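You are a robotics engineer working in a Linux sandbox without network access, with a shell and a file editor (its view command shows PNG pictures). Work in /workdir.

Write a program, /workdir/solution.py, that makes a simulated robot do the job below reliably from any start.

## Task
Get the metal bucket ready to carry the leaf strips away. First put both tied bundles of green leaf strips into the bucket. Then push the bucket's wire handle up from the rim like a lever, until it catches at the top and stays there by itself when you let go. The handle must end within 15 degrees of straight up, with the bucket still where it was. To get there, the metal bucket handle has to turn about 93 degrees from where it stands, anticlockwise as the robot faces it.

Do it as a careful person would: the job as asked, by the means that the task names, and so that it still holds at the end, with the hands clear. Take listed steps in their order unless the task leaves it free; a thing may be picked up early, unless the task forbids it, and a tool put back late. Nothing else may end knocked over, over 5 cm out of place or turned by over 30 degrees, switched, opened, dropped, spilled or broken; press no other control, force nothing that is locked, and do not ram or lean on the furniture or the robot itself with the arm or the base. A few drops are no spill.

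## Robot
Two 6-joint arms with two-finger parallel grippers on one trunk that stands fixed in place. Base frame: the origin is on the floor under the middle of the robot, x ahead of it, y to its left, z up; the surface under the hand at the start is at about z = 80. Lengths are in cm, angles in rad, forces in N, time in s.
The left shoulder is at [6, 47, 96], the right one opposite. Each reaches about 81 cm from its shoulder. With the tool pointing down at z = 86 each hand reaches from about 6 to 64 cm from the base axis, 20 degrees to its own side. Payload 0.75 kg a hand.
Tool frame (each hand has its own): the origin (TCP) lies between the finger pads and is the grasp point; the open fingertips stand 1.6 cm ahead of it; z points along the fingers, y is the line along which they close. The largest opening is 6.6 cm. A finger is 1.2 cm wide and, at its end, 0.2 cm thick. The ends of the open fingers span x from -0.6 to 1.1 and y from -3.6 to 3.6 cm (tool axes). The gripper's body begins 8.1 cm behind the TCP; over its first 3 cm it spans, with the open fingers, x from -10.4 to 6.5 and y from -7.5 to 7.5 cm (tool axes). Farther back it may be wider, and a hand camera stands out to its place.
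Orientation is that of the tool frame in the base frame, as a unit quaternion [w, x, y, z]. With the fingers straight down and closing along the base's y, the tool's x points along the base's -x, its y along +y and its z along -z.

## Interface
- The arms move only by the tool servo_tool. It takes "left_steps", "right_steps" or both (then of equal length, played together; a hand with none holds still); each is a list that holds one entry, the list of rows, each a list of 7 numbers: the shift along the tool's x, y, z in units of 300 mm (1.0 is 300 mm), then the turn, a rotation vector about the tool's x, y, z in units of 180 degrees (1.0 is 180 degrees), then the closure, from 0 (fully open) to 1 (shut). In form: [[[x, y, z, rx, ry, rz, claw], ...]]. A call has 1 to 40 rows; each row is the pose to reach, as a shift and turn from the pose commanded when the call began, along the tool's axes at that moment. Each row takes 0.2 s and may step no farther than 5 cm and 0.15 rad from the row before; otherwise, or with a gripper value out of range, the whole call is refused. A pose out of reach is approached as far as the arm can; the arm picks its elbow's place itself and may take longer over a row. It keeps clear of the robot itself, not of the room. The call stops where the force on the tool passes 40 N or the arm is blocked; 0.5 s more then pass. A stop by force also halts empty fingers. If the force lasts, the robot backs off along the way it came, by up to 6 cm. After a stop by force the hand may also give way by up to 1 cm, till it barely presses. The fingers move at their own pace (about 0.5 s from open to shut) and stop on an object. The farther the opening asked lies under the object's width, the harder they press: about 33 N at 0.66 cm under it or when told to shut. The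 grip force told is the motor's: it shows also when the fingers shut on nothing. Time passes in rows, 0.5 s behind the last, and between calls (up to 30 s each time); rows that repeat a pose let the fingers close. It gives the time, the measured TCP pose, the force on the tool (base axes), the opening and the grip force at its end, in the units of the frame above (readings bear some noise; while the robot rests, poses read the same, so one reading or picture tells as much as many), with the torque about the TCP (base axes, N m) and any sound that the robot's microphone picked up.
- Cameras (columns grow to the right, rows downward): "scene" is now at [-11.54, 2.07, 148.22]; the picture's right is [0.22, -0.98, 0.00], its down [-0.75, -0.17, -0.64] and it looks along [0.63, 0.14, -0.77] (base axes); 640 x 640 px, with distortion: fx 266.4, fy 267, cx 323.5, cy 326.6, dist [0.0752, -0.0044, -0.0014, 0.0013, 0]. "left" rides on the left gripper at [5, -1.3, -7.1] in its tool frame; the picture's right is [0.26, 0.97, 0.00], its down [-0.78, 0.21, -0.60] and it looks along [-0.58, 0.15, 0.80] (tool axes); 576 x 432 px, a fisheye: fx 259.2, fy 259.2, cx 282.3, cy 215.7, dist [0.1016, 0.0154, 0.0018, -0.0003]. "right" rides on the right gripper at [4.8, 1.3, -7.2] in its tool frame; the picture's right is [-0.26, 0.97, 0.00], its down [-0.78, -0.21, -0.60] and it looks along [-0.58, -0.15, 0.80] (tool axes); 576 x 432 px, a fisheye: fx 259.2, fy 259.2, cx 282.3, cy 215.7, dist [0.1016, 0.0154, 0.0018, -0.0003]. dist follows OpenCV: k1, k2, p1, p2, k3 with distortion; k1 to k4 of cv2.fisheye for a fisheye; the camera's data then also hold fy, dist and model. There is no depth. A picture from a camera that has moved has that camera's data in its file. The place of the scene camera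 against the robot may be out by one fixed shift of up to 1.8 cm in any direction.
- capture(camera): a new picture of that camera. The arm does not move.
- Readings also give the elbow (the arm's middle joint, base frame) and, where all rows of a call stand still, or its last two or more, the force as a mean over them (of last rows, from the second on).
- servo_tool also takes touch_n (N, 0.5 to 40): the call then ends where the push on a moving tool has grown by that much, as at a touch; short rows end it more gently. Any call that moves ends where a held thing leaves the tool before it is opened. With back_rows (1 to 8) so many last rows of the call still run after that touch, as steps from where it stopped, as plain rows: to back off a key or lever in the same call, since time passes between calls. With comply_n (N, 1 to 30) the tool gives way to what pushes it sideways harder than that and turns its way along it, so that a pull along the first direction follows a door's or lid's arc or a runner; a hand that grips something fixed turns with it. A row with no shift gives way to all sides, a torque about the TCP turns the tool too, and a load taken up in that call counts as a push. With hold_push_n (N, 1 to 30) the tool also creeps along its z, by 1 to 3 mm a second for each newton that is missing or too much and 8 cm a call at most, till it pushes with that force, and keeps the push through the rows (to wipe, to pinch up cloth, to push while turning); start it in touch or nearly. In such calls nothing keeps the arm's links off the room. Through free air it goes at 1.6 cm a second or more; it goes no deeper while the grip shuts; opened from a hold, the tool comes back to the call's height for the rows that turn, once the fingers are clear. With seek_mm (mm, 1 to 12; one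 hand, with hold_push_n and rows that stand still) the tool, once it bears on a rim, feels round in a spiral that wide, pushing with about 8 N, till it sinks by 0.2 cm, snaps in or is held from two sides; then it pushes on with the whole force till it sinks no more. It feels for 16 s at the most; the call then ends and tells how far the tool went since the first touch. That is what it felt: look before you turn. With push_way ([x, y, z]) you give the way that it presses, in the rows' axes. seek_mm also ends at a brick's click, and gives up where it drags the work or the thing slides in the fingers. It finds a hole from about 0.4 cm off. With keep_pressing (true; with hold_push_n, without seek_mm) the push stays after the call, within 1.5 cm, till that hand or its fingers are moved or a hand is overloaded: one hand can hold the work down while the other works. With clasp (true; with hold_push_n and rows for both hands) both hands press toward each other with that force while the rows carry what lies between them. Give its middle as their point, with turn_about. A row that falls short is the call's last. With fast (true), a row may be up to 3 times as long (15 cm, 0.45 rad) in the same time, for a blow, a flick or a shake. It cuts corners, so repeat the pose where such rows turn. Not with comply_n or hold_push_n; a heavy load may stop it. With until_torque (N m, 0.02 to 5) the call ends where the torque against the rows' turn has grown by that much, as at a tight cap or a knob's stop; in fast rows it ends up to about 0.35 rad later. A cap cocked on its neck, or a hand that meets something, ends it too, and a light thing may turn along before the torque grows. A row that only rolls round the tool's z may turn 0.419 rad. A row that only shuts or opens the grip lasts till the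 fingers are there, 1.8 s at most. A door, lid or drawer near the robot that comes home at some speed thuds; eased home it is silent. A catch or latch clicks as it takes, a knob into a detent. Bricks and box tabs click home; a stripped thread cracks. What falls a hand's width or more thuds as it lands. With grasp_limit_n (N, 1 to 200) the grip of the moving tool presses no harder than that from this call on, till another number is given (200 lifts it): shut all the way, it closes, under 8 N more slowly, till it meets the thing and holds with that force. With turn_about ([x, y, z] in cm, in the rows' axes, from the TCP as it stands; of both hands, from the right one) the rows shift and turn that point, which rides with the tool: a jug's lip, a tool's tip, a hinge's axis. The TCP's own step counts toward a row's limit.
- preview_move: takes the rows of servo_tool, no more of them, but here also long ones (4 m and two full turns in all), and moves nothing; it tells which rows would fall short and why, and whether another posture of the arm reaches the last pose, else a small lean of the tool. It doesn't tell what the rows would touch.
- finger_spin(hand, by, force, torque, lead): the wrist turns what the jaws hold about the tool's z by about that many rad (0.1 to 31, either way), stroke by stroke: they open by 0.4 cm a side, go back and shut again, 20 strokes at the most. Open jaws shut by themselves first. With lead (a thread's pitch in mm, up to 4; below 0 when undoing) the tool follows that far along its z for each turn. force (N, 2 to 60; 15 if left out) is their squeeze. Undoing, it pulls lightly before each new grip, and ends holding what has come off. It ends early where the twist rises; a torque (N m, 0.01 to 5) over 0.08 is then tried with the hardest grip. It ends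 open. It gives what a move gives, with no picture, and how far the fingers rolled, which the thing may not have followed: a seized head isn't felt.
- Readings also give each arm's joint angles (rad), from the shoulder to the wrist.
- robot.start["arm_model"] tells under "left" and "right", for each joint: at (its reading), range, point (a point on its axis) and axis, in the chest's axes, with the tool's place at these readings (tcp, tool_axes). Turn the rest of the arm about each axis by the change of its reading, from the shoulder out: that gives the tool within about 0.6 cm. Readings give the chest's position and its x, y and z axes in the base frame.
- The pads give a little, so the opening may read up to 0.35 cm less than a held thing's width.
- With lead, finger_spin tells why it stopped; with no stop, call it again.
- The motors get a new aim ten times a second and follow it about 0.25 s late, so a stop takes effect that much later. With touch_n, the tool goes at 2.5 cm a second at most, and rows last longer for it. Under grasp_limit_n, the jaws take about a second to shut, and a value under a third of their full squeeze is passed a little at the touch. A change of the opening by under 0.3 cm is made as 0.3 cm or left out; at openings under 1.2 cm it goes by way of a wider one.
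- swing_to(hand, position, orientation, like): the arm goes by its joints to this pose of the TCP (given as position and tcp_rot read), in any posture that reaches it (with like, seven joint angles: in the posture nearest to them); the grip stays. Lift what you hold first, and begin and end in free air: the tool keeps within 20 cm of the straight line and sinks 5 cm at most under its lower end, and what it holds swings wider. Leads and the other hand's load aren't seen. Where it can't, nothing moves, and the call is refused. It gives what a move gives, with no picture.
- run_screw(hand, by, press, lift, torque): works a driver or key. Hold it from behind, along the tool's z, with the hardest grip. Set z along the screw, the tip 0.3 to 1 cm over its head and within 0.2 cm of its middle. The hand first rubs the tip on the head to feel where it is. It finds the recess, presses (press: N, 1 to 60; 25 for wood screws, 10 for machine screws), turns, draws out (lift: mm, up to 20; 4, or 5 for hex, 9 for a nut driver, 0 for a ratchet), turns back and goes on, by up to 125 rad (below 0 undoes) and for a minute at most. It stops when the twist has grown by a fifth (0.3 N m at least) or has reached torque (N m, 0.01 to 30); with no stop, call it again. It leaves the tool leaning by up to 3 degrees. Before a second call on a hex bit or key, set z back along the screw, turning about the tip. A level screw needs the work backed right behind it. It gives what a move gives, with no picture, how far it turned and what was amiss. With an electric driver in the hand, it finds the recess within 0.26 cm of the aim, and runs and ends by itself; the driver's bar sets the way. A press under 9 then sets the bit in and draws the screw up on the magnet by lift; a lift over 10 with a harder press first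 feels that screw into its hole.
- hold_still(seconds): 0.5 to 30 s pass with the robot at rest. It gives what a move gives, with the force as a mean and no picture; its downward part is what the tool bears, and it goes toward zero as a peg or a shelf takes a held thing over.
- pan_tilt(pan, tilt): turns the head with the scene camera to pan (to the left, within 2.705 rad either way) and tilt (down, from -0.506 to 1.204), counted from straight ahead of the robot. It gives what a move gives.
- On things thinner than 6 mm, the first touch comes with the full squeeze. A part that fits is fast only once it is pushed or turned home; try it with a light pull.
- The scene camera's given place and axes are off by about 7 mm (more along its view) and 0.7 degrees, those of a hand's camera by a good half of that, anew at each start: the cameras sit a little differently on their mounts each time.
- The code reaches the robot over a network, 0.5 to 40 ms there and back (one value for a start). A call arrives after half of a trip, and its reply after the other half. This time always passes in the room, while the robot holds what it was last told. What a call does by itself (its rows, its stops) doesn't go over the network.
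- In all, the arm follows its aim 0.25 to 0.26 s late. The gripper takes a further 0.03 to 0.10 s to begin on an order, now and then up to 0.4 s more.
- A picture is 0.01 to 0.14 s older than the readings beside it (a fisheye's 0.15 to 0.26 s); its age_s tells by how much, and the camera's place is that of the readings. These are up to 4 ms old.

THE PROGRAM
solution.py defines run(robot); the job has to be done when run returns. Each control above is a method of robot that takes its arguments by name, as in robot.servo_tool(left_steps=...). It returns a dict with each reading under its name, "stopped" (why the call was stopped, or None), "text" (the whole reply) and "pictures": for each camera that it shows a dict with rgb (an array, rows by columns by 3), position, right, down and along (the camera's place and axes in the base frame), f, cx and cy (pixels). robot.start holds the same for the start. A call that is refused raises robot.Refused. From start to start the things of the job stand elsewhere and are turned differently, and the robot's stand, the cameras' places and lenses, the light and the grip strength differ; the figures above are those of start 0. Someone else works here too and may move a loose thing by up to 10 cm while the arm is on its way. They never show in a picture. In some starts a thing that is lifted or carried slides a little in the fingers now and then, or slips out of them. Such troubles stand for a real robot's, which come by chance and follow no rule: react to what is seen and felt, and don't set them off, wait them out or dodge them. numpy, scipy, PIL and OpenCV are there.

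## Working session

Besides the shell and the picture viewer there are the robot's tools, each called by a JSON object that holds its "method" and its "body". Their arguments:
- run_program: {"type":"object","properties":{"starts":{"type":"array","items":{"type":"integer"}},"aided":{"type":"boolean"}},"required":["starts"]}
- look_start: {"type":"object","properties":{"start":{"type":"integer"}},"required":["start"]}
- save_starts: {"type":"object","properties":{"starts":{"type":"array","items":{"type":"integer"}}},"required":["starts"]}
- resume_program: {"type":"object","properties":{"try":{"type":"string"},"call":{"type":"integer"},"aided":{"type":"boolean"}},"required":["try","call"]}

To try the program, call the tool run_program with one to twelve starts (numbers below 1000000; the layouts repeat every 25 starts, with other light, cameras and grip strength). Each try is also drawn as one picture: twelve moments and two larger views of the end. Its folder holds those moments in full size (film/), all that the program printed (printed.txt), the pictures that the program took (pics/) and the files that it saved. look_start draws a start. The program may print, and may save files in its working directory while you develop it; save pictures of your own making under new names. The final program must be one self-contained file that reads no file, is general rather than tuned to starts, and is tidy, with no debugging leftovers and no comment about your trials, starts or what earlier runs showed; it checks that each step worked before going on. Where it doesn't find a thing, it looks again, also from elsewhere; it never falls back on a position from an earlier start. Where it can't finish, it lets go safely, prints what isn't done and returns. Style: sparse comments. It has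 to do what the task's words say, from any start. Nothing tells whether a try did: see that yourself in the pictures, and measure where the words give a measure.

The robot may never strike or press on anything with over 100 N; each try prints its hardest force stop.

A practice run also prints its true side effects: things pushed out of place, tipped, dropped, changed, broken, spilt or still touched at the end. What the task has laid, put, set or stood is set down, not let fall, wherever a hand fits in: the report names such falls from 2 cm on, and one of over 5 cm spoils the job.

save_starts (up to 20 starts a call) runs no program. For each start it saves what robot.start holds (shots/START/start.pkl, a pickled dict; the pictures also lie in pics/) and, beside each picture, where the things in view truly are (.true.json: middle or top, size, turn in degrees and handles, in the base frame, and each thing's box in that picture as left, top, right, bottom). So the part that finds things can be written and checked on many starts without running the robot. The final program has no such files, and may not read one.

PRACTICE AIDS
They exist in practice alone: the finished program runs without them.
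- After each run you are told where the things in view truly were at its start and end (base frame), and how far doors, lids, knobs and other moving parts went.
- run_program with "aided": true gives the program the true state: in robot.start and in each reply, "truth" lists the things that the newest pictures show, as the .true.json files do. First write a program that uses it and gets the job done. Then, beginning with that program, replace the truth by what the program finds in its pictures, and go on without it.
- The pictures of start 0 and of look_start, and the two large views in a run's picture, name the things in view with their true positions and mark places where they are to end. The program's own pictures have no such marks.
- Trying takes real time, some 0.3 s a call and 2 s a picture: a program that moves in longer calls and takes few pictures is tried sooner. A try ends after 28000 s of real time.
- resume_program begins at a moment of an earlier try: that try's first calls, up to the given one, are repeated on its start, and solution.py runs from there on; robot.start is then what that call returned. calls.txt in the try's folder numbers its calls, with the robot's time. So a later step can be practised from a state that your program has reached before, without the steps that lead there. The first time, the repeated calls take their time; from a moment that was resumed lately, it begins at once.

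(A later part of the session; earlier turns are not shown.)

View /workdir/v/all.png

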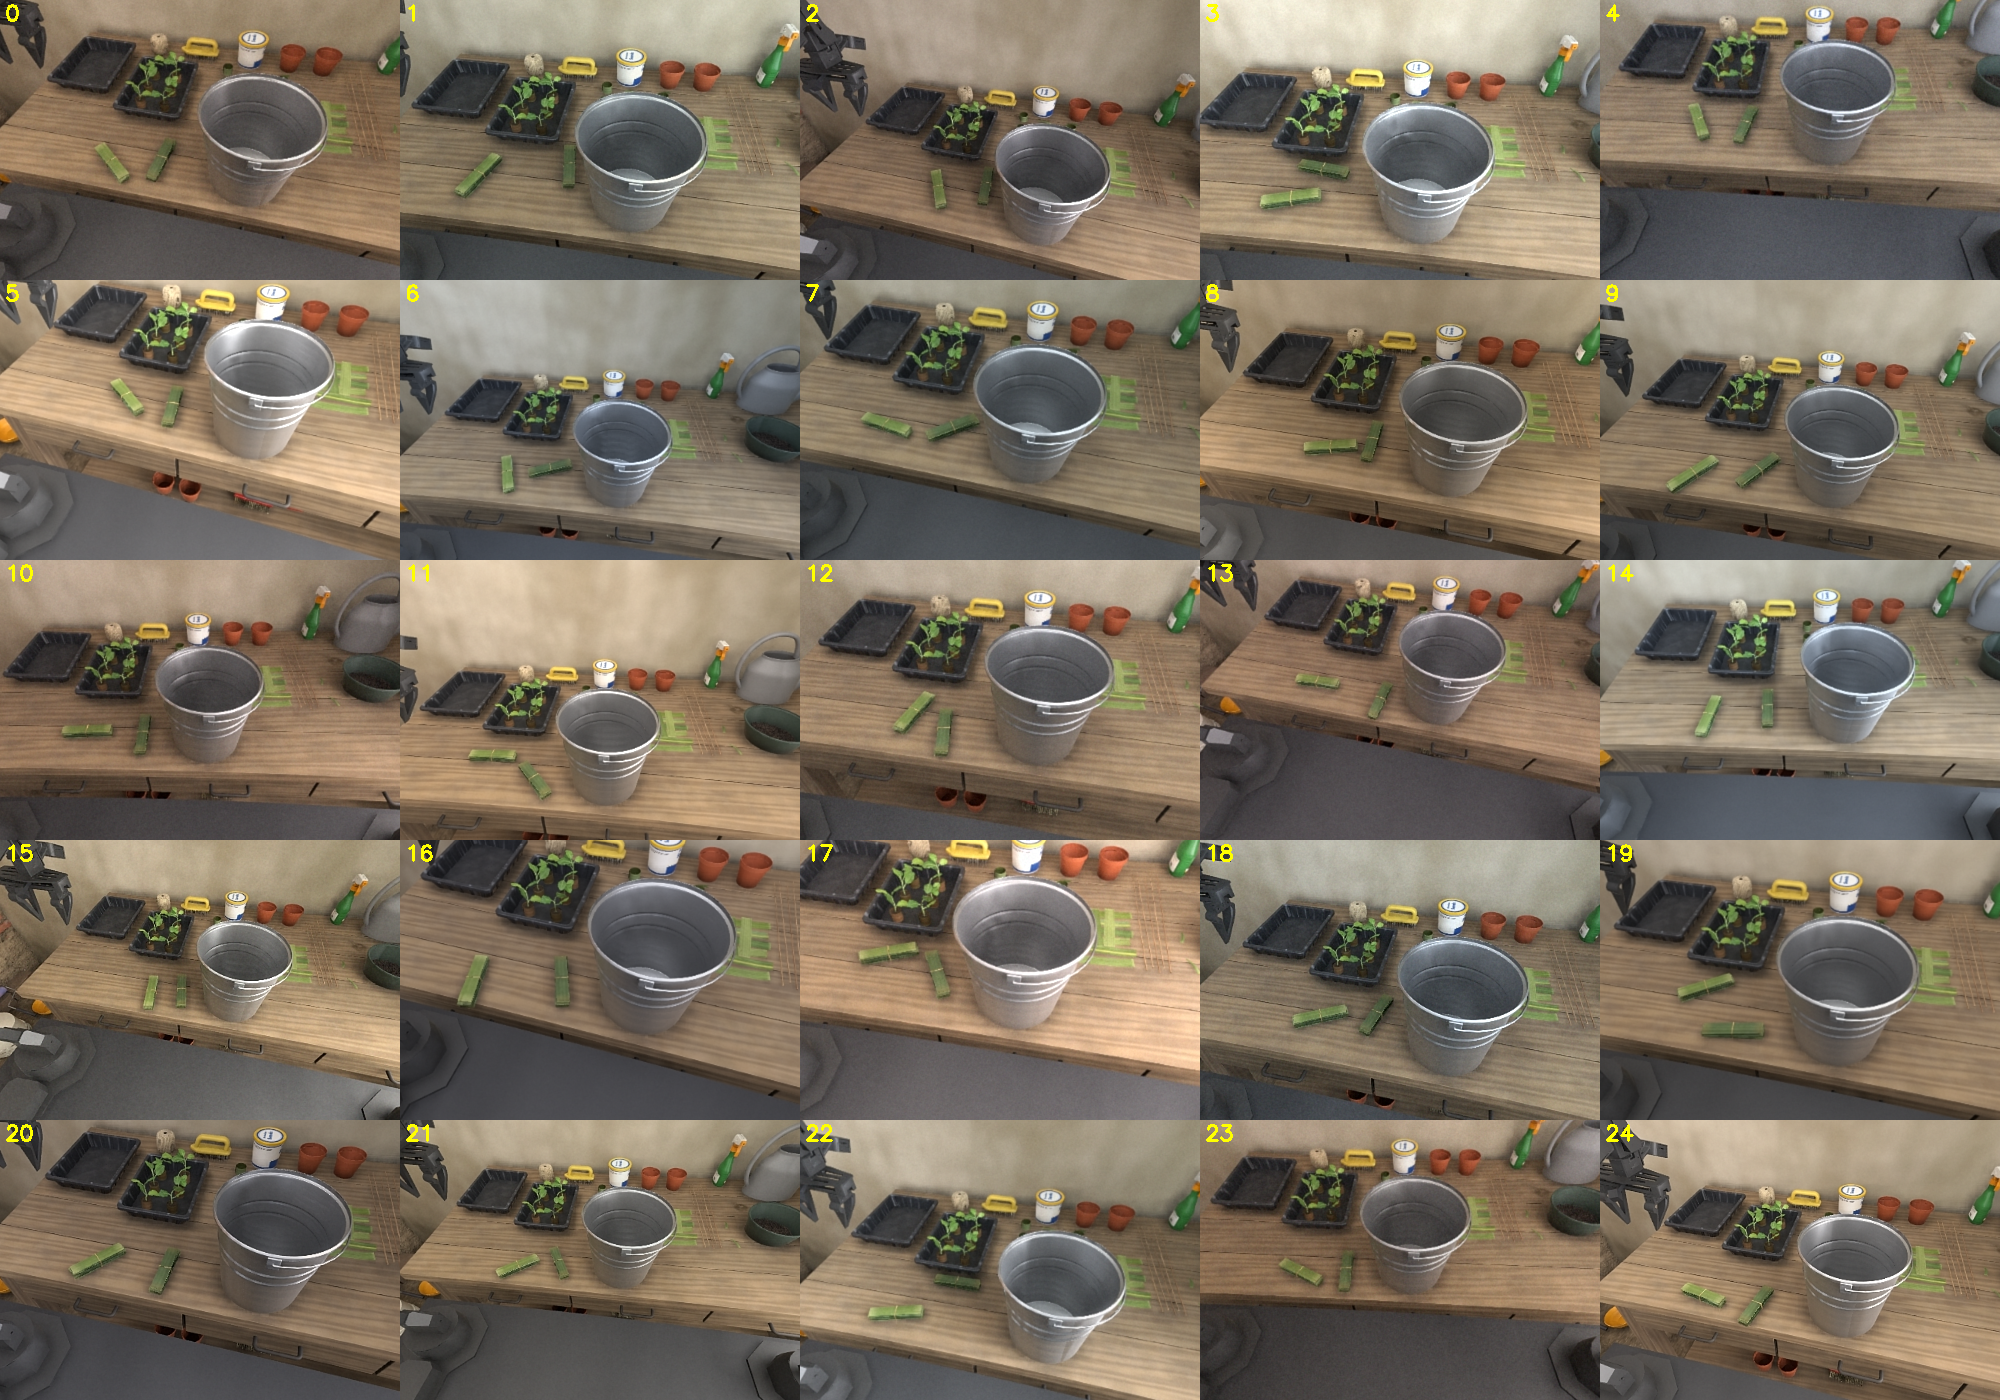

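View /workdir/v/z.png

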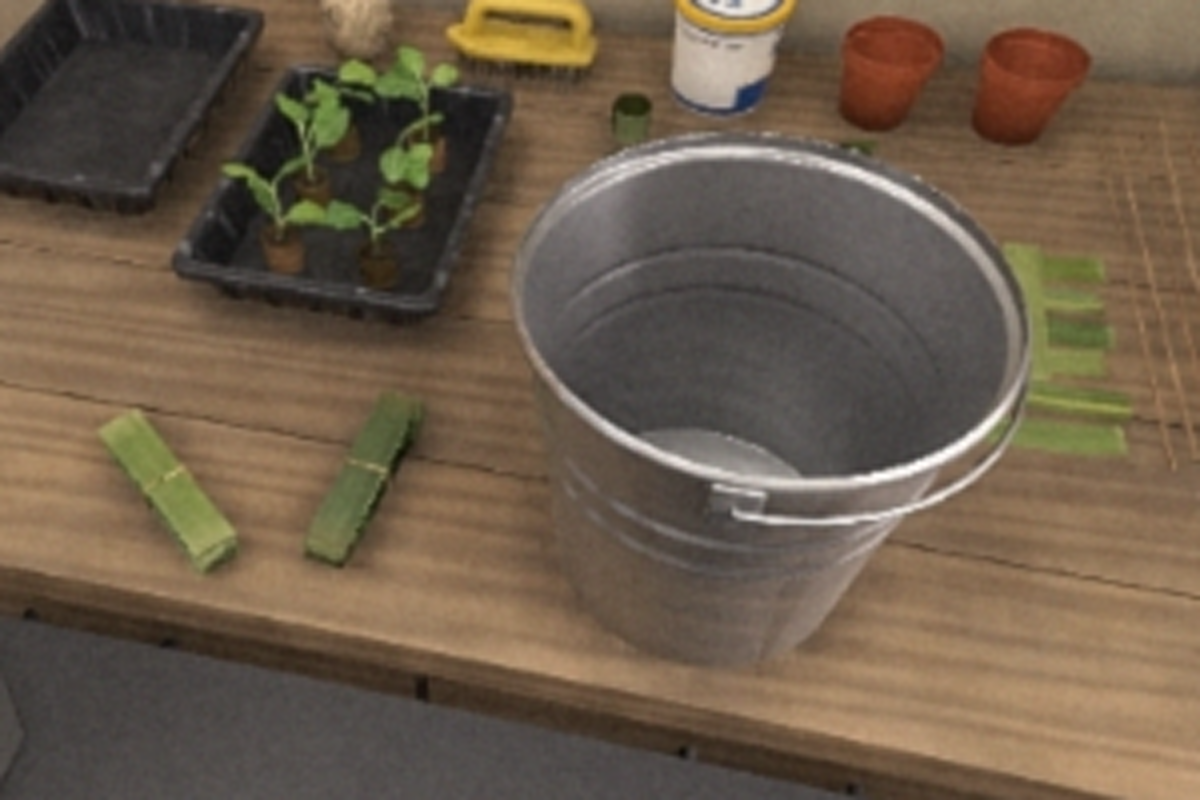

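```bash
cd /workdir; cat > solution.py <<'E'
import numpy as np, pickle
from scipy.spatial.transform import Rotation as Rot

def quat_R(q): return Rot.from_quat([q[1],q[2],q[3],q[0]]).as_matrix()
def toolR(az,pitch,roll=0):
    return (Rot.from_euler('z',az)*Rot.from_euler('y',np.pi-pitch)*Rot.from_euler('z',roll)).as_matrix()
LOG=[]
class Arm:
    def __init__(s,robot,side):
        s.r=robot;s.side=side;s.last=robot.start
        s.p=np.array(s.last[side+'_position']);s.R=quat_R(s.last[side+'_tcp_rot']);s.claw=0
    def go(s,p,R,claw=None,step=3,hold=0,**kw):
        if claw is not None:s.claw=claw
        d=s.R.T@(np.array(p,float)-s.p);w=Rot.from_matrix(s.R.T@R).as_rotvec()
        n=int(max(1,np.ceil(np.linalg.norm(d)/step),np.ceil(np.linalg.norm(w)/0.12)))
        rows=[[*(d*k/n/30),*(w*k/n/np.pi),s.claw] for k in list(range(1,n+1))+[n]*hold]
        rows=[[float(x) for x in r] for r in rows]
        print('PREVIEW',s.r.preview_move(**{s.side+'_steps':[rows]}))
        o=s.r.servo_tool(**{s.side+'_steps':[rows]},**kw)
        s.p=np.array(p,float);s.R=R;s.last=o
        print('cmd',p,'\n',o['text'],o['stopped'],list(o.keys()),list(o['pictures']))
        print('rot err',np.degrees(Rot.from_matrix(quat_R(o[s.side+'_tcp_rot'])@R.T).as_rotvec()))
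        LOG.append(o)
        return o
def run(robot):
    L=Arm(robot,'left');R=Arm(robot,'right')
    def cap(c):
        o=robot.capture(camera=c);LOG.append(o);print('CAP',o['text'],list(o.keys()))
    L.go([32,25,112],toolR(-0.7,0))
    cap('scene');cap('left')
    L.go([15,12,110],toolR(-1.4,0))
    cap('scene')
    L.go([15,12,110],toolR(-1.4,0,1.57),claw=1,hold=2)
    cap('scene');cap('left')
    L.go([15,12,110],toolR(-1.4,0,-1.57),claw=0,hold=2)
    cap('scene')
    L.go([12,0,122],toolR(-1.45,1.57,0))
    cap('scene')
    L.go([12,0,122],toolR(-1.45,1.57,0.8))
    cap('scene')
    L.go([12,0,122],toolR(-1.45,1.57,-0.8))
    cap('scene')
    L.go([30,40,115],toolR(0,0,0))
    R.go([36,-24,104],toolR(1.2,1.4,0),claw=0.5)
    cap('scene');cap('right')
    print(robot.pan_tilt(pan=-0.5,tilt=0.7)['text'])
    cap('scene')
    pickle.dump(LOG,open('log.pkl','wb'))
E
```

```text
(no output)
```

{"method": "run_program", "body": {"starts": [0], "aided": true}}

```text
start 0: the program ran to its end; ended at 31 s after 31 calls; force stops 0; side effects: none; picture: runs/003_start0/film.png
truly, at the start (base frame, cm): fresh strip bundle middle [31.1, 37.6, 81.3], turned -129.0 degrees; metal bucket middle [36.0, -2.0, 93.0], turned 0.0 degrees; fresh strip bundle middle [35.6, 23.3, 81.3], turned 173.0 degrees; metal bucket handle middle [36.0, -11.3, 103.5], turned to 93.0 degrees (shut 93.0, open -93.0); leaf trimming middle [54.0, -48.5, 80.2], turned 25.0 degrees; part of a fresh leaf strip middle [52.2, -32.3, 80.4], turned to -3.8 degrees (shut 0.0, open 45.0); cabbage seedling middle [58.8, 37.8, 86.5], turned 0.0 degrees; part of a fresh leaf strip middle [52.1, -30.9, 80.2], turned to -3.8 degrees (shut 0.0, open 45.0)
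truly, at the end (base frame, cm): fresh strip bundle middle [31.1, 37.6, 81.3], turned -129.0 degrees; metal bucket middle [36.0, -2.0, 93.0], turned 0.0 degrees; fresh strip bundle middle [35.6, 23.3, 81.3], turned 173.0 degrees; metal bucket handle middle [36.0, -11.3, 103.5], turned to 93.0 degrees (shut 93.0, open -93.0); part of a fresh leaf strip middle [51.7, -22.5, 80.1], turned to -0.0 degrees (shut 0.0, open 45.0); fresh leaf strip middle [51.8, -23.9, 80.1], turned 3.0 degrees; part of a fresh leaf strip middle [51.6, -21.1, 80.1], turned to -0.0 degrees (shut 0.0, open 45.0); part of a fresh leaf strip middle [51.5, -19.7, 80.1], turned to 3.2 degrees (shut 0.0, open 45.0); part of a fresh leaf strip middle [51.8, -25.3, 80.1], turned to 0.0 degrees (shut 0.0, open 45.0); part of a fresh leaf strip middle [51.5, -18.3, 80.2], turned to 3.7 degrees (shut 0.0, open 45.0); part of a fresh leaf strip middle [51.4, -16.9, 80.4], turned to 3.8 degrees (shut 0.0, open 45.0); part of a fresh leaf strip middle [51.9, -26.7, 80.1], turned to 0.0 degrees (shut 0.0, open 45.0); part of a fresh leaf strip middle [52.0, -28.1, 80.1], turned to 0.0 degrees (shut 0.0, open 45.0); part of a fresh leaf strip middle [52.1, -29.5, 80.1], turned to -3.2 degrees (shut 0.0, open 45.0); part of a fresh leaf strip middle [52.1, -30.9, 80.2], turned to -3.8 degrees (shut 0.0, open 45.0); part of a fresh leaf strip middle [56.2, -23.5, 80.1], turned to 0.0 degrees (shut 0.0, open 45.0)
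truly, parts that move: metal bucket handle turns from 93 (shut) to -93 (open) degrees: 93 at the start, 93 to 93 on the way, 93 at the end; part of a fresh leaf strip turns from 0 (shut) to 45 (open) degrees: -3.8 at the start, -3.8 to -3.8 on the way, -3.8 at the end; part of a fresh leaf strip turns from 0 (shut) to 45 (open) degrees: -3.8 at the start, -3.8 to -3.8 on the way, -3.8 at the end; part of a fresh leaf strip turns from 0 (shut) to 45 (open) degrees: -0 at the start, -0 to -0 on the way, -0 at the end; part of a fresh leaf strip turns from 0 (shut) to 45 (open) degrees: -0 at the start, -0 to -0 on the way, -0 at the end; part of a fresh leaf strip turns from 0 (shut) to 45 (open) degrees: 3.2 at the start, 3.2 to 3.2 on the way, 3.2 at the end; part of a fresh leaf strip turns from 0 (shut) to 45 (open) degrees: 0 at the start, 0 to 0 on the way, 0 at the end; part of a fresh leaf strip turns from 0 (shut) to 45 (open) degrees: 3.7 at the start, 3.7 to 3.7 on the way, 3.7 at the end
': 'turns', 'axis': [1.0, 0.05, 0.0], 'pivot': [52.2, -31.6, 80.3], 'now': -3.8, 'shut_open': [0.0, 45.0]}, {'name': 'part of a fresh leaf strip', 'centre': [52.1, -30.9, 80.2], 'moves': 'turns', 'axis': [1.0, 0.05, 0.0], 'pivot': [52.1, -30.2, 80.1], 'now': -3.8, 'shut_open': [0.0, 45.0]}], 'pictures': {}}
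cmd [36, -24, 104] 
 time: 29.9
left_position: [12.42, 1.18, 119.91]
left_tcp_rot: [0.287, 0.195, 0.725, -0.595]
left_force: [0.9, -11.5, 1.0]
left_moment: [0.04, -0.02, 0.0]
left_width: 6.59
left_finger_force: 0.0
left_joint angles: [1.466, -0.302, 0.0, 2.005, -1.595, 0.082, 2.463]
left_elbow: [5.71, 50.22, 126.4]
right_position: [36.07, -24.1, 104.22]
right_tcp_rot: [0.533, -0.436, 0.632, 0.356]
right_force: [2.3, 1.4, 6.9]
right_moment: [-0.37, 0.04, -0.23]
right_width: 3.31
right_finger_force: 0.1
right_joint angles: [0.202, -0.201, 0.0, 2.447, 1.806, 1.007, -2.278]
right_elbow: [5.9, -47.01, 126.59]
right joints allow a turn about the tool's z of: [5.236, -0.698]
chest position: [-0.01, -0.01, 96.01]
chest axes: [[1.0, 0.0, 0.0], [0.0, 1.0, 0.0], [0.0, 0.0, 1.0]]
head pan, tilt: [0.223, 0.871] None ['stopped', 'text', 'time', 'left_position', 'left_tcp_rot', 'left_force', 'left_moment', 'left_width', 'left_finger_force', 'left_joint angles', 'left_elbow', 'right_position', 'right_tcp_rot', 'right_force', 'right_moment', 'right_width', 'right_finger_force', 'right_joint angles', 'right_elbow', "right joints allow a turn about the tool's z of", 'chest position', 'chest axes', 'head pan, tilt', 'truth', 'pictures'] []
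rot err [-0.77942757 -0.60477022 -0.26441703]
CAP taken ['stopped', 'text', 'taken', 'truth', 'pictures']
CAP taken ['stopped', 'text', 'taken', 'truth', 'pictures']
time: 31.4
left_position: [12.42, 1.18, 119.91]
left_tcp_rot: [0.287, 0.195, 0.725, -0.595]
left_force: [0.3, -12.0, -0.2]
left_moment: [0.0, -0.06, 0.0]
left_width: 6.59
left_finger_force: 0.1
left_joint angles: [1.466, -0.302, 0.0, 2.005, -1.595, 0.082, 2.463]
left_elbow: [5.71, 50.22, 126.4]
right_position: [36.09, -24.06, 104.2]
right_tcp_rot: [0.534, -0.434, 0.632, 0.357]
right_force: [2.0, 0.0, 6.3]
right_moment: [-0.38, 0.06, -0.27]
right_width: 3.31
right_finger_force: 0.1
right_joint angles: [0.202, -0.195, 0.0, 2.447, 1.813, 1.012, -2.281]
right_elbow: [5.99, -47.01, 126.6]
chest position: [-0.01, -0.01, 96.01]
chest axes: [[1.0, 0.0, 0.0], [0.0, 1.0, 0.0], [0.0, 0.0, 1.0]]
head pan, tilt: [-0.497, 0.698]
CAP taken ['stopped', 'text', 'taken', 'truth', 'pictures']
```

```bash
cd /workdir/runs/003_start0; ls . pics film; cat calls.txt | cut -c1-150; grep -v "^right\|^chest\|^left_elbow\|finger_f" printed.txt | sed "s/'truth'.*//" | cut -c1-600 | head -100
```

```text
.:
calls.txt
film
film.png
log.pkl
pics
printed.txt
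solution.py

film:
00_0s.png
01_2s.png
02_4s.png
03_8s.png
04_15s.png
05_15s.png
06_21s.png
07_25s.png
08_30s.png
09_30s.png
10_31s.png
11_31s.png

pics:
000_left.json
000_left.png
000_right.json
000_right.png
000_scene.json
000_scene.png
003_scene.json
003_scene.png
004_left.json
004_left.png
007_scene.json
007_scene.png
010_scene.json
010_scene.png
011_left.json
011_left.png
015_scene.json
015_scene.png
018_scene.json
018_scene.png
021_scene.json
021_scene.png
024_scene.json
024_scene.png
030_scene.json
030_scene.png
031_right.json
031_right.png
033_scene.json
033_scene.png
1 0.1 s preview_move
2 2.2 s servo_tool
3 2.2 s capture
4 2.2 s capture
5 2.3 s preview_move
6 4.4 s servo_tool
7 4.4 s capture
8 4.5 s preview_move
9 8.2 s servo_tool
10 8.2 s capture
11 8.2 s capture
12 8.3 s preview_move
13 14.6 s servo_tool
14 14.6 s capture
15 14.6 s preview_move
16 18.9 s servo_tool
17 19.0 s capture
18 19.0 s preview_move
19 21.0 s servo_tool
20 21.1 s capture
21 21.1 s preview_move
22 24.6 s servo_tool
23 24.6 s capture
24 24.7 s preview_move
25 26.3 s servo_tool
26 26.3 s preview_move
27 29.9 s servo_tool
28 29.9 s capture
29 29.9 s capture
30 31.4 s pan_tilt
31 31.4 s capture
PREVIEW {'stopped': None, 'text': 'every row is in reach', 'every row is in reach': '', 
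cmd [32, 25, 112] 
 time: 2.2
left_position: [31.66, 25.34, 112.05]
left_tcp_rot: [-0.001, 0.339, 0.941, 0.004]
left_force: [-10.6, 8.8, -9.1]
left_moment: [0.24, 0.24, 0.06]
left_width: 6.59
left_joint angles: [0.705, -0.056, 0.0, 1.436, -0.007, 1.768, 0.012]
left joints allow a turn about the tool's z of: [2.967, -2.967]
rot err [ 0.46977425 -0.04951851  0.48341915]
CAP taken ['stopped', 'text', 'taken', 
CAP taken ['stopped', 'text', 'taken', 
PREVIEW {'stopped': None, 'text': 'every row is in reach', 'every row is in reach': '', 
cmd [15, 12, 110] 
 time: 4.4
left_position: [15.19, 12.31, 109.64]
left_tcp_rot: [-0.003, 0.641, 0.768, 0.008]
left_force: [-2.9, 14.1, -8.2]
left_moment: [0.29, 0.0, 0.03]
left_width: 6.59
left_joint angles: [1.318, 0.016, 0.0, 1.431, -0.009, 1.71, -0.077]
left joints allow a turn about the tool's z of: [2.967, -3.142]
rot err [ 0.92227702 -0.3275196   0.51493594]
CAP taken ['stopped', 'text', 'taken', 
PREVIEW {'stopped': None, 'text': 'every row is in reach', 'every row is in reach': '', 
cmd [15, 12, 110] 
 time: 8.2
left_position: [15.01, 12.14, 109.62]
left_tcp_rot: [-0.006, 0.996, 0.085, 0.003]
left_force: [-1.5, 3.6, -0.6]
left_mean force: [-0.76, 3.27, -0.78]
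left_moment: [0.28, 0.09, 0.03]
left_width: 0.0
left_joint angles: [1.323, 0.017, 0.0, 1.429, -0.009, 1.707, -1.649]
left joints allow a turn about the tool's z of: [1.396, -4.712]
rot err [ 0.71473943 -0.28369677 -0.07577199]
CAP taken ['stopped', 'text', 'taken', 
CAP taken ['stopped', 'text', 'taken', 
PREVIEW {'stopped': None, 'text': 'every row is in reach', 'every row is in reach': '', 
cmd [15, 12, 110] 
 time: 14.6
left_position: [15.03, 12.14, 109.62]
left_tcp_rot: [0.004, -0.084, 0.996, 0.006]
left_force: [-1.5, 5.7, -3.8]
left_mean force: [-0.98, 6.78, -3.47]
left_moment: [0.06, -0.04, 0.02]
left_width: 6.59
left_joint angles: [1.323, 0.017, 0.0, 1.429, -0.009, 1.707, 1.489]
left joints allow a turn about the tool's z of: [4.538, -1.571]
rot err [ 0.72430499 -0.39851813 -0.09874865]
CAP taken ['stopped', 'text', 'taken', 
PREVIEW {'stopped': None, 'text': "left hand would fall short: row 18 (row 18: the arm can't take that pose from this posture; short by 0.8 cm and 0.087 rad; another posture of the arm reaches the last pose)", 'left hand would fall short': "row 18 (row 18: the arm can't take that pose from this posture; short by 0.8 cm and 0.087 rad; another posture of the arm reaches the last pose)", 
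cmd [12, 0, 122] 
 time: 18.9
left_position: [11.9, 0.36, 121.4]
left_tcp_rot: [0.514, 0.452, 0.57, -0.455]
left_force: [0.9, -3.0, 2.1]
left_moment: [-0.12, -0.02, 0.14]
left_width: 6.59
left_joint angles: [1.482, -0.281, 0.0, 1.983, -2.243, 0.112, 2.304]
left hand out of reach, approached as far as the arm can: row 18 (row 18: the arm can't take that pose from this posture; short by 0.8 cm and 0.087 rad)
left joints allow a turn about the tool's z of: [5.411, -0.873]
rot err [2.78249401 3.55144865 3.23892494]
CAP taken ['stopped', 'text', 'taken', 
PREVIEW {'stopped': None, 'text': 'every row is in reach', 'every row is in reach': '', 
cmd [12, 0, 122] 
 time: 21.0
left_position: [12.01, 0.38, 121.11]
left_tcp_rot: [0.65, 0.643, 0.345, -0.213]
left_force: [1.1, -1.2, 1.3]
left_moment: [-0.12, -0.08, 0.16]
left_width: 6.59
left_joint angles: [1.477, -0.281, 0.0, 1.99, -2.288, 0.108, 1.536]
left joints allow a turn about the tool's z of: [4.712, -1.571]
rot err [3.29280422 2.71162672 3.22135203]
CAP taken ['stopped', 'text', 'taken', 
PREVIEW {'stopped': None, 'text': 'every row is in reach', 'every row is in reach': '', 
cmd [12, 0, 122] 
 time: 24.6
left_position: [11.97, 0.41, 120.89]
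left_tcp_rot: [0.297, 0.198, 0.705, -0.613]
left_force: [0.3, 0.4, 0.9]
left_moment: [-0.04, 0.06, 0.03]
left_width: 6.59
left_joint angles: [1.48, -0.281, 0.0, 1.991, -2.217, 0.108, 3.07]
left joints allow a turn about the tool's z of: [6.283, 0.0]
rot err [3.66134885 3.20417513 3.33573978]
CAP taken ['stopped', 'text', 'taken', 
PREVIEW {'stopped': None, 'text': "left hand would fall short: row 1, 2 (row 1: the arm can't take that pose from this posture; short by 1.6 cm and 0.07 rad; another posture of the arm reaches the last pose)", 'left hand would fall short': "row 1, 2 (row 1: the arm can't take that pose from this posture; short by 1.6 cm and 0.07 rad; another posture of the arm reaches the last pose)", 
cmd [30, 40, 115] 
 time: 26.3
left_position: [12.42, 1.17, 119.98]
left_tcp_rot: [0.288, 0.195, 0.724, -0.595]
left_force: [0.5, -13.9, 1.2]
left_moment: [-0.01, -0.05, 0.06]
left_width: 6.59
left_joint angles: [1.466, -0.302, 0.0, 2.005, -1.635, 0.082, 2.501]
left hand out of reach, approached as far as the arm can: row 1 (row 1: the arm can't take that pose from this posture; short by 1.7 cm and 0.07 rad)
left joints allow a turn about the tool's z of: [5.585, -0.698]
```

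View /workdir/runs/003_start0/film.png

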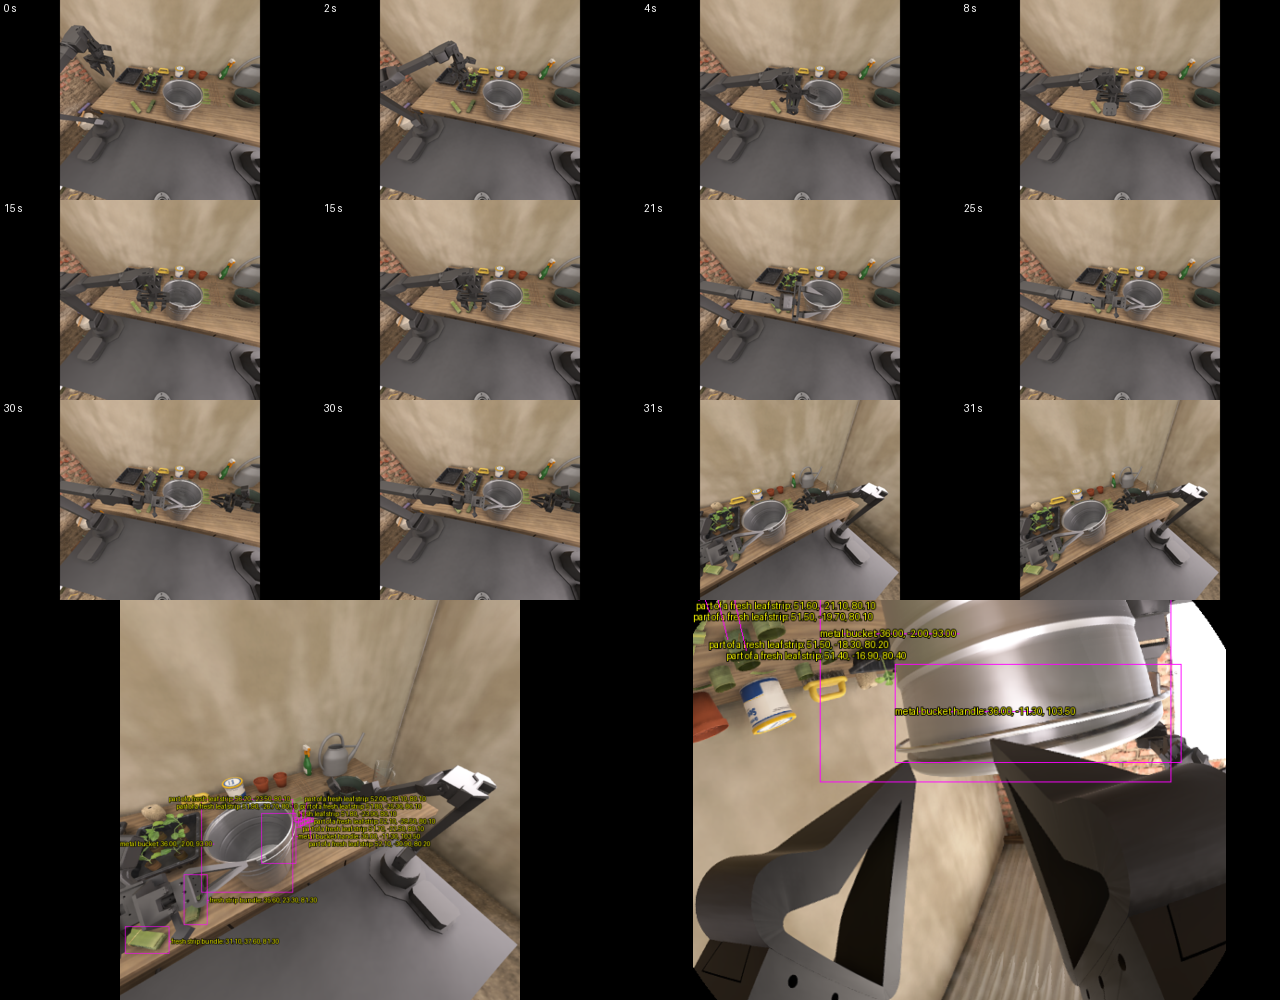

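```bash
cd /workdir; python3 -c "
import cv2,numpy as np
ims=[]
for n in ['003','007','010','015','018','021']:
    im=cv2.imread(f'runs/003_start0/pics/{n}_scene.png')
    c=im[100:330,30:360] if n=='003' else im[190:420,110:440]
    c=(255*(c/255.)**0.6).astype(np.uint8)
    ims.append(cv2.resize(c,None,fx=2.2,fy=2.2,interpolation=cv2.INTER_CUBIC))
cv2.imwrite('v/a.png',np.vstack([np.hstack(ims[i*2:i*2+2]) for i in range(3)]))
"
```

```text
(no output)
```

View /workdir/v/a.png

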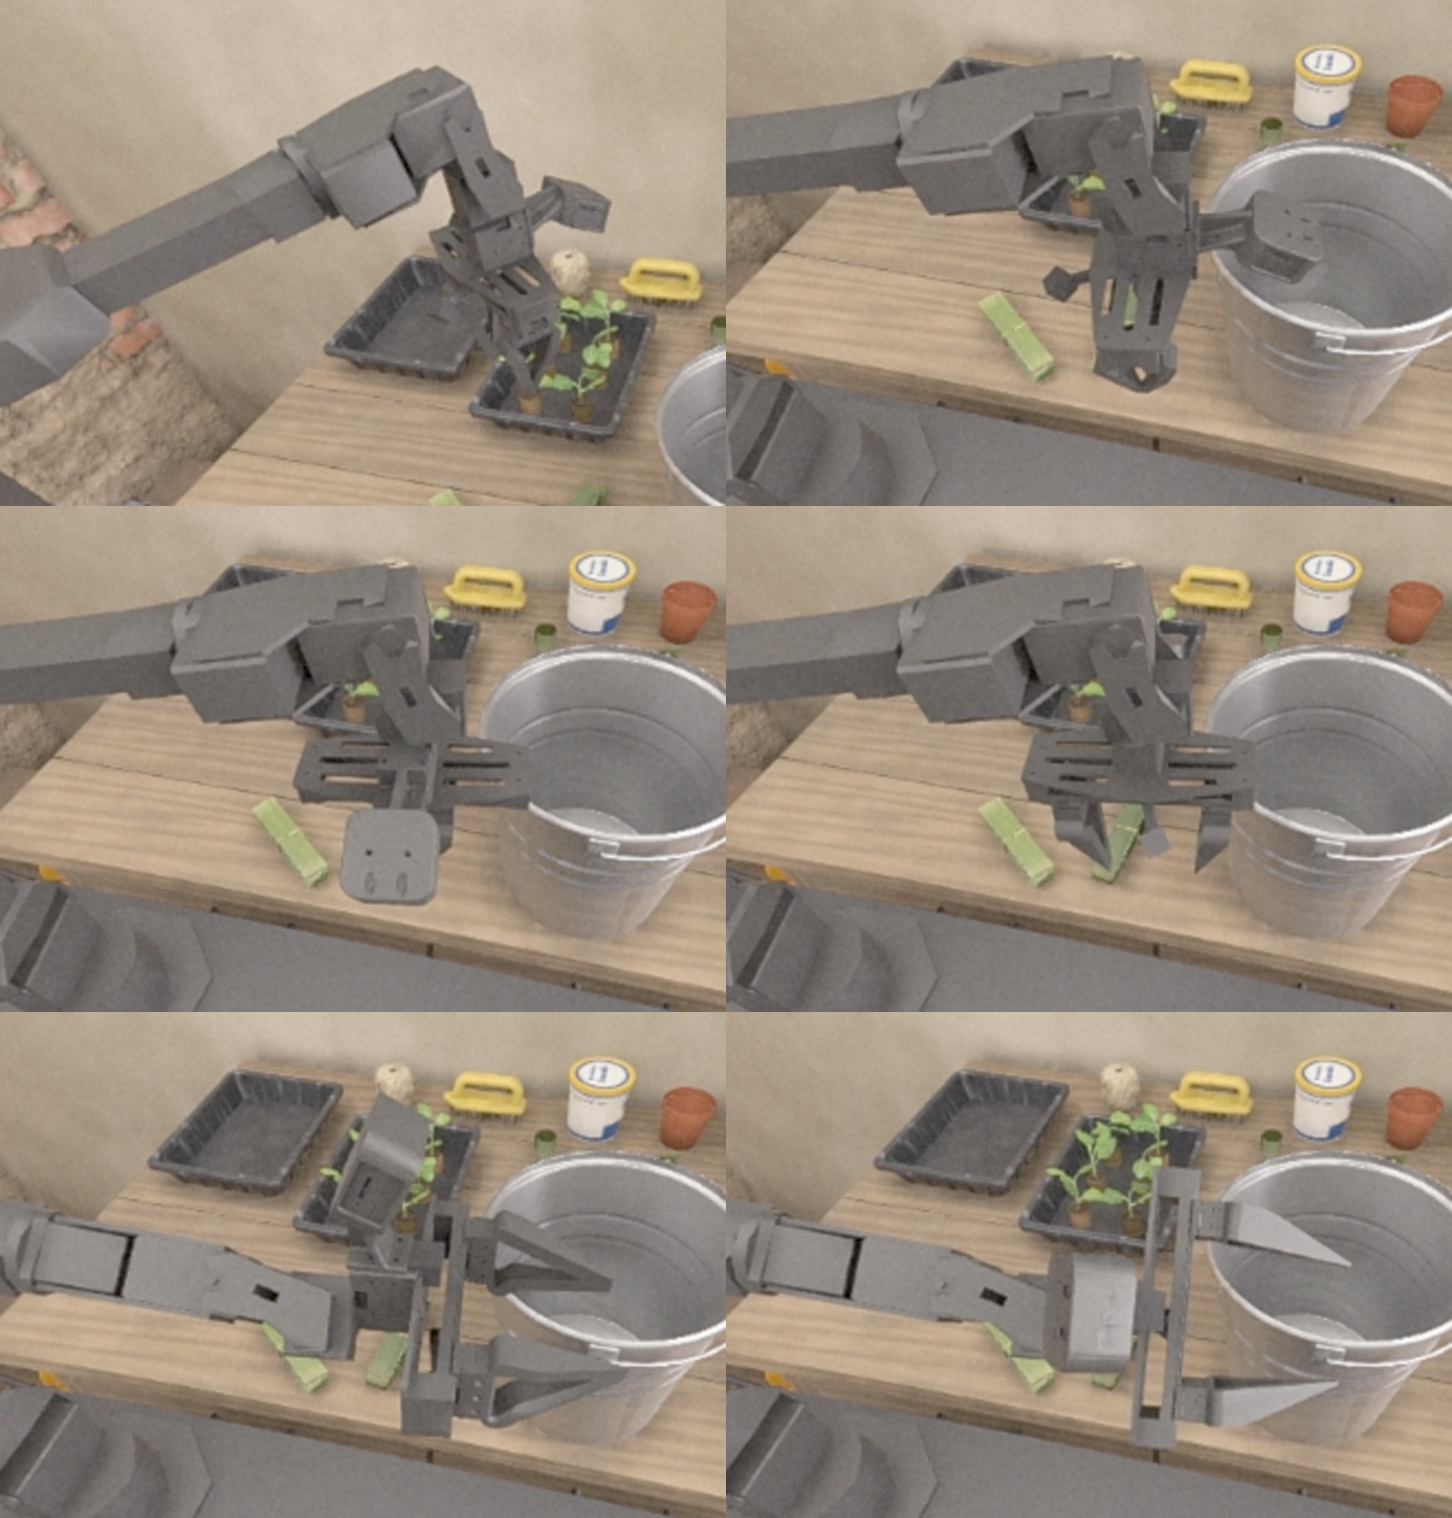

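```bash
cd /workdir; cat > kin.py <<'E'
import numpy as np, cv2
from scipy.spatial.transform import Rotation as Rot
def quat_R(q): return Rot.from_quat([q[1],q[2],q[3],q[0]]).as_matrix()
def Rx(a): c,s=np.cos(a),np.sin(a); return np.array([[1,0,0],[0,c,-s],[0,s,c]])
def Ry(a): c,s=np.cos(a),np.sin(a); return np.array([[c,0,s],[0,1,0],[-s,0,c]])
def Rz(a): c,s=np.cos(a),np.sin(a); return np.array([[c,-s,0],[s,c,0],[0,0,1]])
SH={'left':np.array([6,47,96.]),'right':np.array([6,-47,96.])}
def q_of(o,side):
    q=np.array(o[side+'_joint angles'])[[0,1,3,4,5,6]]
    return q*([-1,1,1,-1,1,-1] if side=='left' else 1)
def frames(side,q):
    R1=Rz(q[0])@Ry(q[1]); e=SH[side]+R1@[5.955,0,30]
    R2=R1@Ry(q[2]); w=e+30*R2[:,2]
    R3=R2@Rz(q[3]); R4=R3@Ry(q[4]); R5=R4@Rz(q[5])
    return dict(upper=(SH[side],R1),fore=(e,R2),lower=(w,R3),wrist=(w,R4),tool=(w+19.97*R5[:,2],R5))
def project(c,P):
    P=np.atleast_2d(P)
    X=(P-c['position'])@np.array([c['right'],c['down'],c['along']]).T
    k=c['dist']
    if c['model']=='fisheye':
        r=np.hypot(X[:,0],X[:,1]);t=np.arctan2(r,X[:,2])
        s=t*(1+k[0]*t**2+k[1]*t**4+k[2]*t**6+k[3]*t**8)/np.maximum(r,1e-9)
        x,y=X[:,0]*s,X[:,1]*s
    else:
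        a,b=X[:,0]/X[:,2],X[:,1]/X[:,2];r=a*a+b*b;s=1+k[0]*r+k[1]*r*r+k[4]*r**3
        x=a*s+2*k[2]*a*b+k[3]*(r+2*a*a);y=b*s+k[2]*(r+2*b*b)+2*k[3]*a*b
    return np.c_[c['f']*x+c['cx'],c['fy']*y+c['cy']]
E
cat > ov.py <<'E'
from kin import *
import pickle,itertools
L=pickle.load(open('runs/003_start0/log.pkl','rb'))
B=[('tool',(-3.3,3.0),(-7.5,7.5),(-10.6,-8.1)),('tool',(-10.4,-5.5),(-2.2,2.2),(-13.8,-9.3)),('tool',(4,6.5),(-2.5,0),(-9,-6.5)),
('tool',(-3.6,1.4),(-1.8,1.8),(-14.2,-10.6)),('wrist',(-1.5,1.5),(-2.8,2.8),(0,6)),('lower',(-1.9,1.9),(-2.6,2.6),(-5,1.5)),('lower',(-1.9,1.9),(-4.6,1.5),(-10,-5)),('fore',(-1.3,1.3),(-1.3,1.3),(0,20)),
('tool',(-.6,1.1),(3.3,3.6),(0,1.6)),('tool',(-.6,1.1),(-3.3,-3.6),(0,1.6)),('tool',(-3,3),(3.8,5.8),(-6.5,-5)),('tool',(-3,3),(-3.8,-5.8),(-6.5,-5))]
ims=[];st=None
for o in L:
    if 'time' in o:
        st=o
        for sd in ('left','right'):
            p,R=frames(sd,q_of(o,sd))['tool'];print(np.round(p-o[sd+'_position'],2),np.round(np.degrees(Rot.from_matrix(R@quat_R(o[sd+'_tcp_rot']).T).as_rotvec()),2),end=' ')
        print()
    elif 'scene' in o['pictures'] and len(ims)<6:
        c=o['pictures']['scene'];S=2.2
        im=cv2.resize((255*(c['rgb'][...,::-1]/255.)**0.6).astype(np.uint8),None,fx=S,fy=S,interpolation=cv2.INTER_CUBIC)
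        F=frames('left',q_of(st,'left'))
        for f,*r in B:
            V=np.array(list(itertools.product(*r)));uv=(project(c,F[f][0]+V@F[f][1].T)+.5)*S
            for i in range(8):
                for b in (1,2,4):
                    if not i&b: cv2.line(im,tuple(uv[i].astype(int)),tuple(uv[i|b].astype(int)),(0,255,255),1)
        a=np.linspace(0,6.283,60)
        for r,z in ((13.5,105.7),(10,80)):
            for u in (project(c,np.c_[36+r*np.cos(a),-2+r*np.sin(a),z+0*a])+.5)*S: cv2.circle(im,tuple(u.astype(int)),1,(0,0,255),-1)
        y,x=(100,30) if not ims else (190,130)
        ims.append(im[int(y*S):int(y*S)+506,int(x*S):int(x*S)+726])
cv2.imwrite('v/a.png',np.vstack([np.hstack(ims[i*2:i*2+2]) for i in range(3)]))
E
python3 ov.py
```

```text
[ 0.01 -0.01 -0.04] [ 0.07  0.07 -0.  ] [ 0.03 -0.   -0.01] [-0.07  0.08 -0.  ] 
[-0.04 -0.02 -0.  ] [ 0.06  0.05 -0.16] [ 0.03 -0.   -0.01] [-0.07  0.08 -0.  ] 
[-0.01  0.    0.04] [ 0.04 -0.05  0.03] [ 0.03 -0.   -0.01] [-0.07  0.08 -0.  ] 
[-0.03  0.    0.04] [ 0.04  0.07 -0.06] [ 0.03 -0.   -0.01] [-0.07  0.08 -0.  ] 
[ 0.01 -0.02 -0.07] [ 0.19 -0.06  0.04] [ 0.03 -0.   -0.01] [-0.07  0.08 -0.  ] 
[ 0.   0.  -0.1] [ 0.11  0.1  -0.02] [ 0.03 -0.   -0.01] [-0.07  0.08 -0.  ] 
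[-0.   -0.01 -0.05] [ 0.1  -0.1  -0.02] [ 0.03 -0.   -0.01] [-0.07  0.08 -0.  ] 
[ 0.04  0.01 -0.04] [ 0.06 -0.08 -0.03] [ 0.03 -0.   -0.01] [-0.07  0.08 -0.  ] 
[ 0.04  0.01 -0.04] [ 0.14 -0.06  0.03] [-0.    0.01  0.01] [-0.15 -0.12 -0.05] 
```

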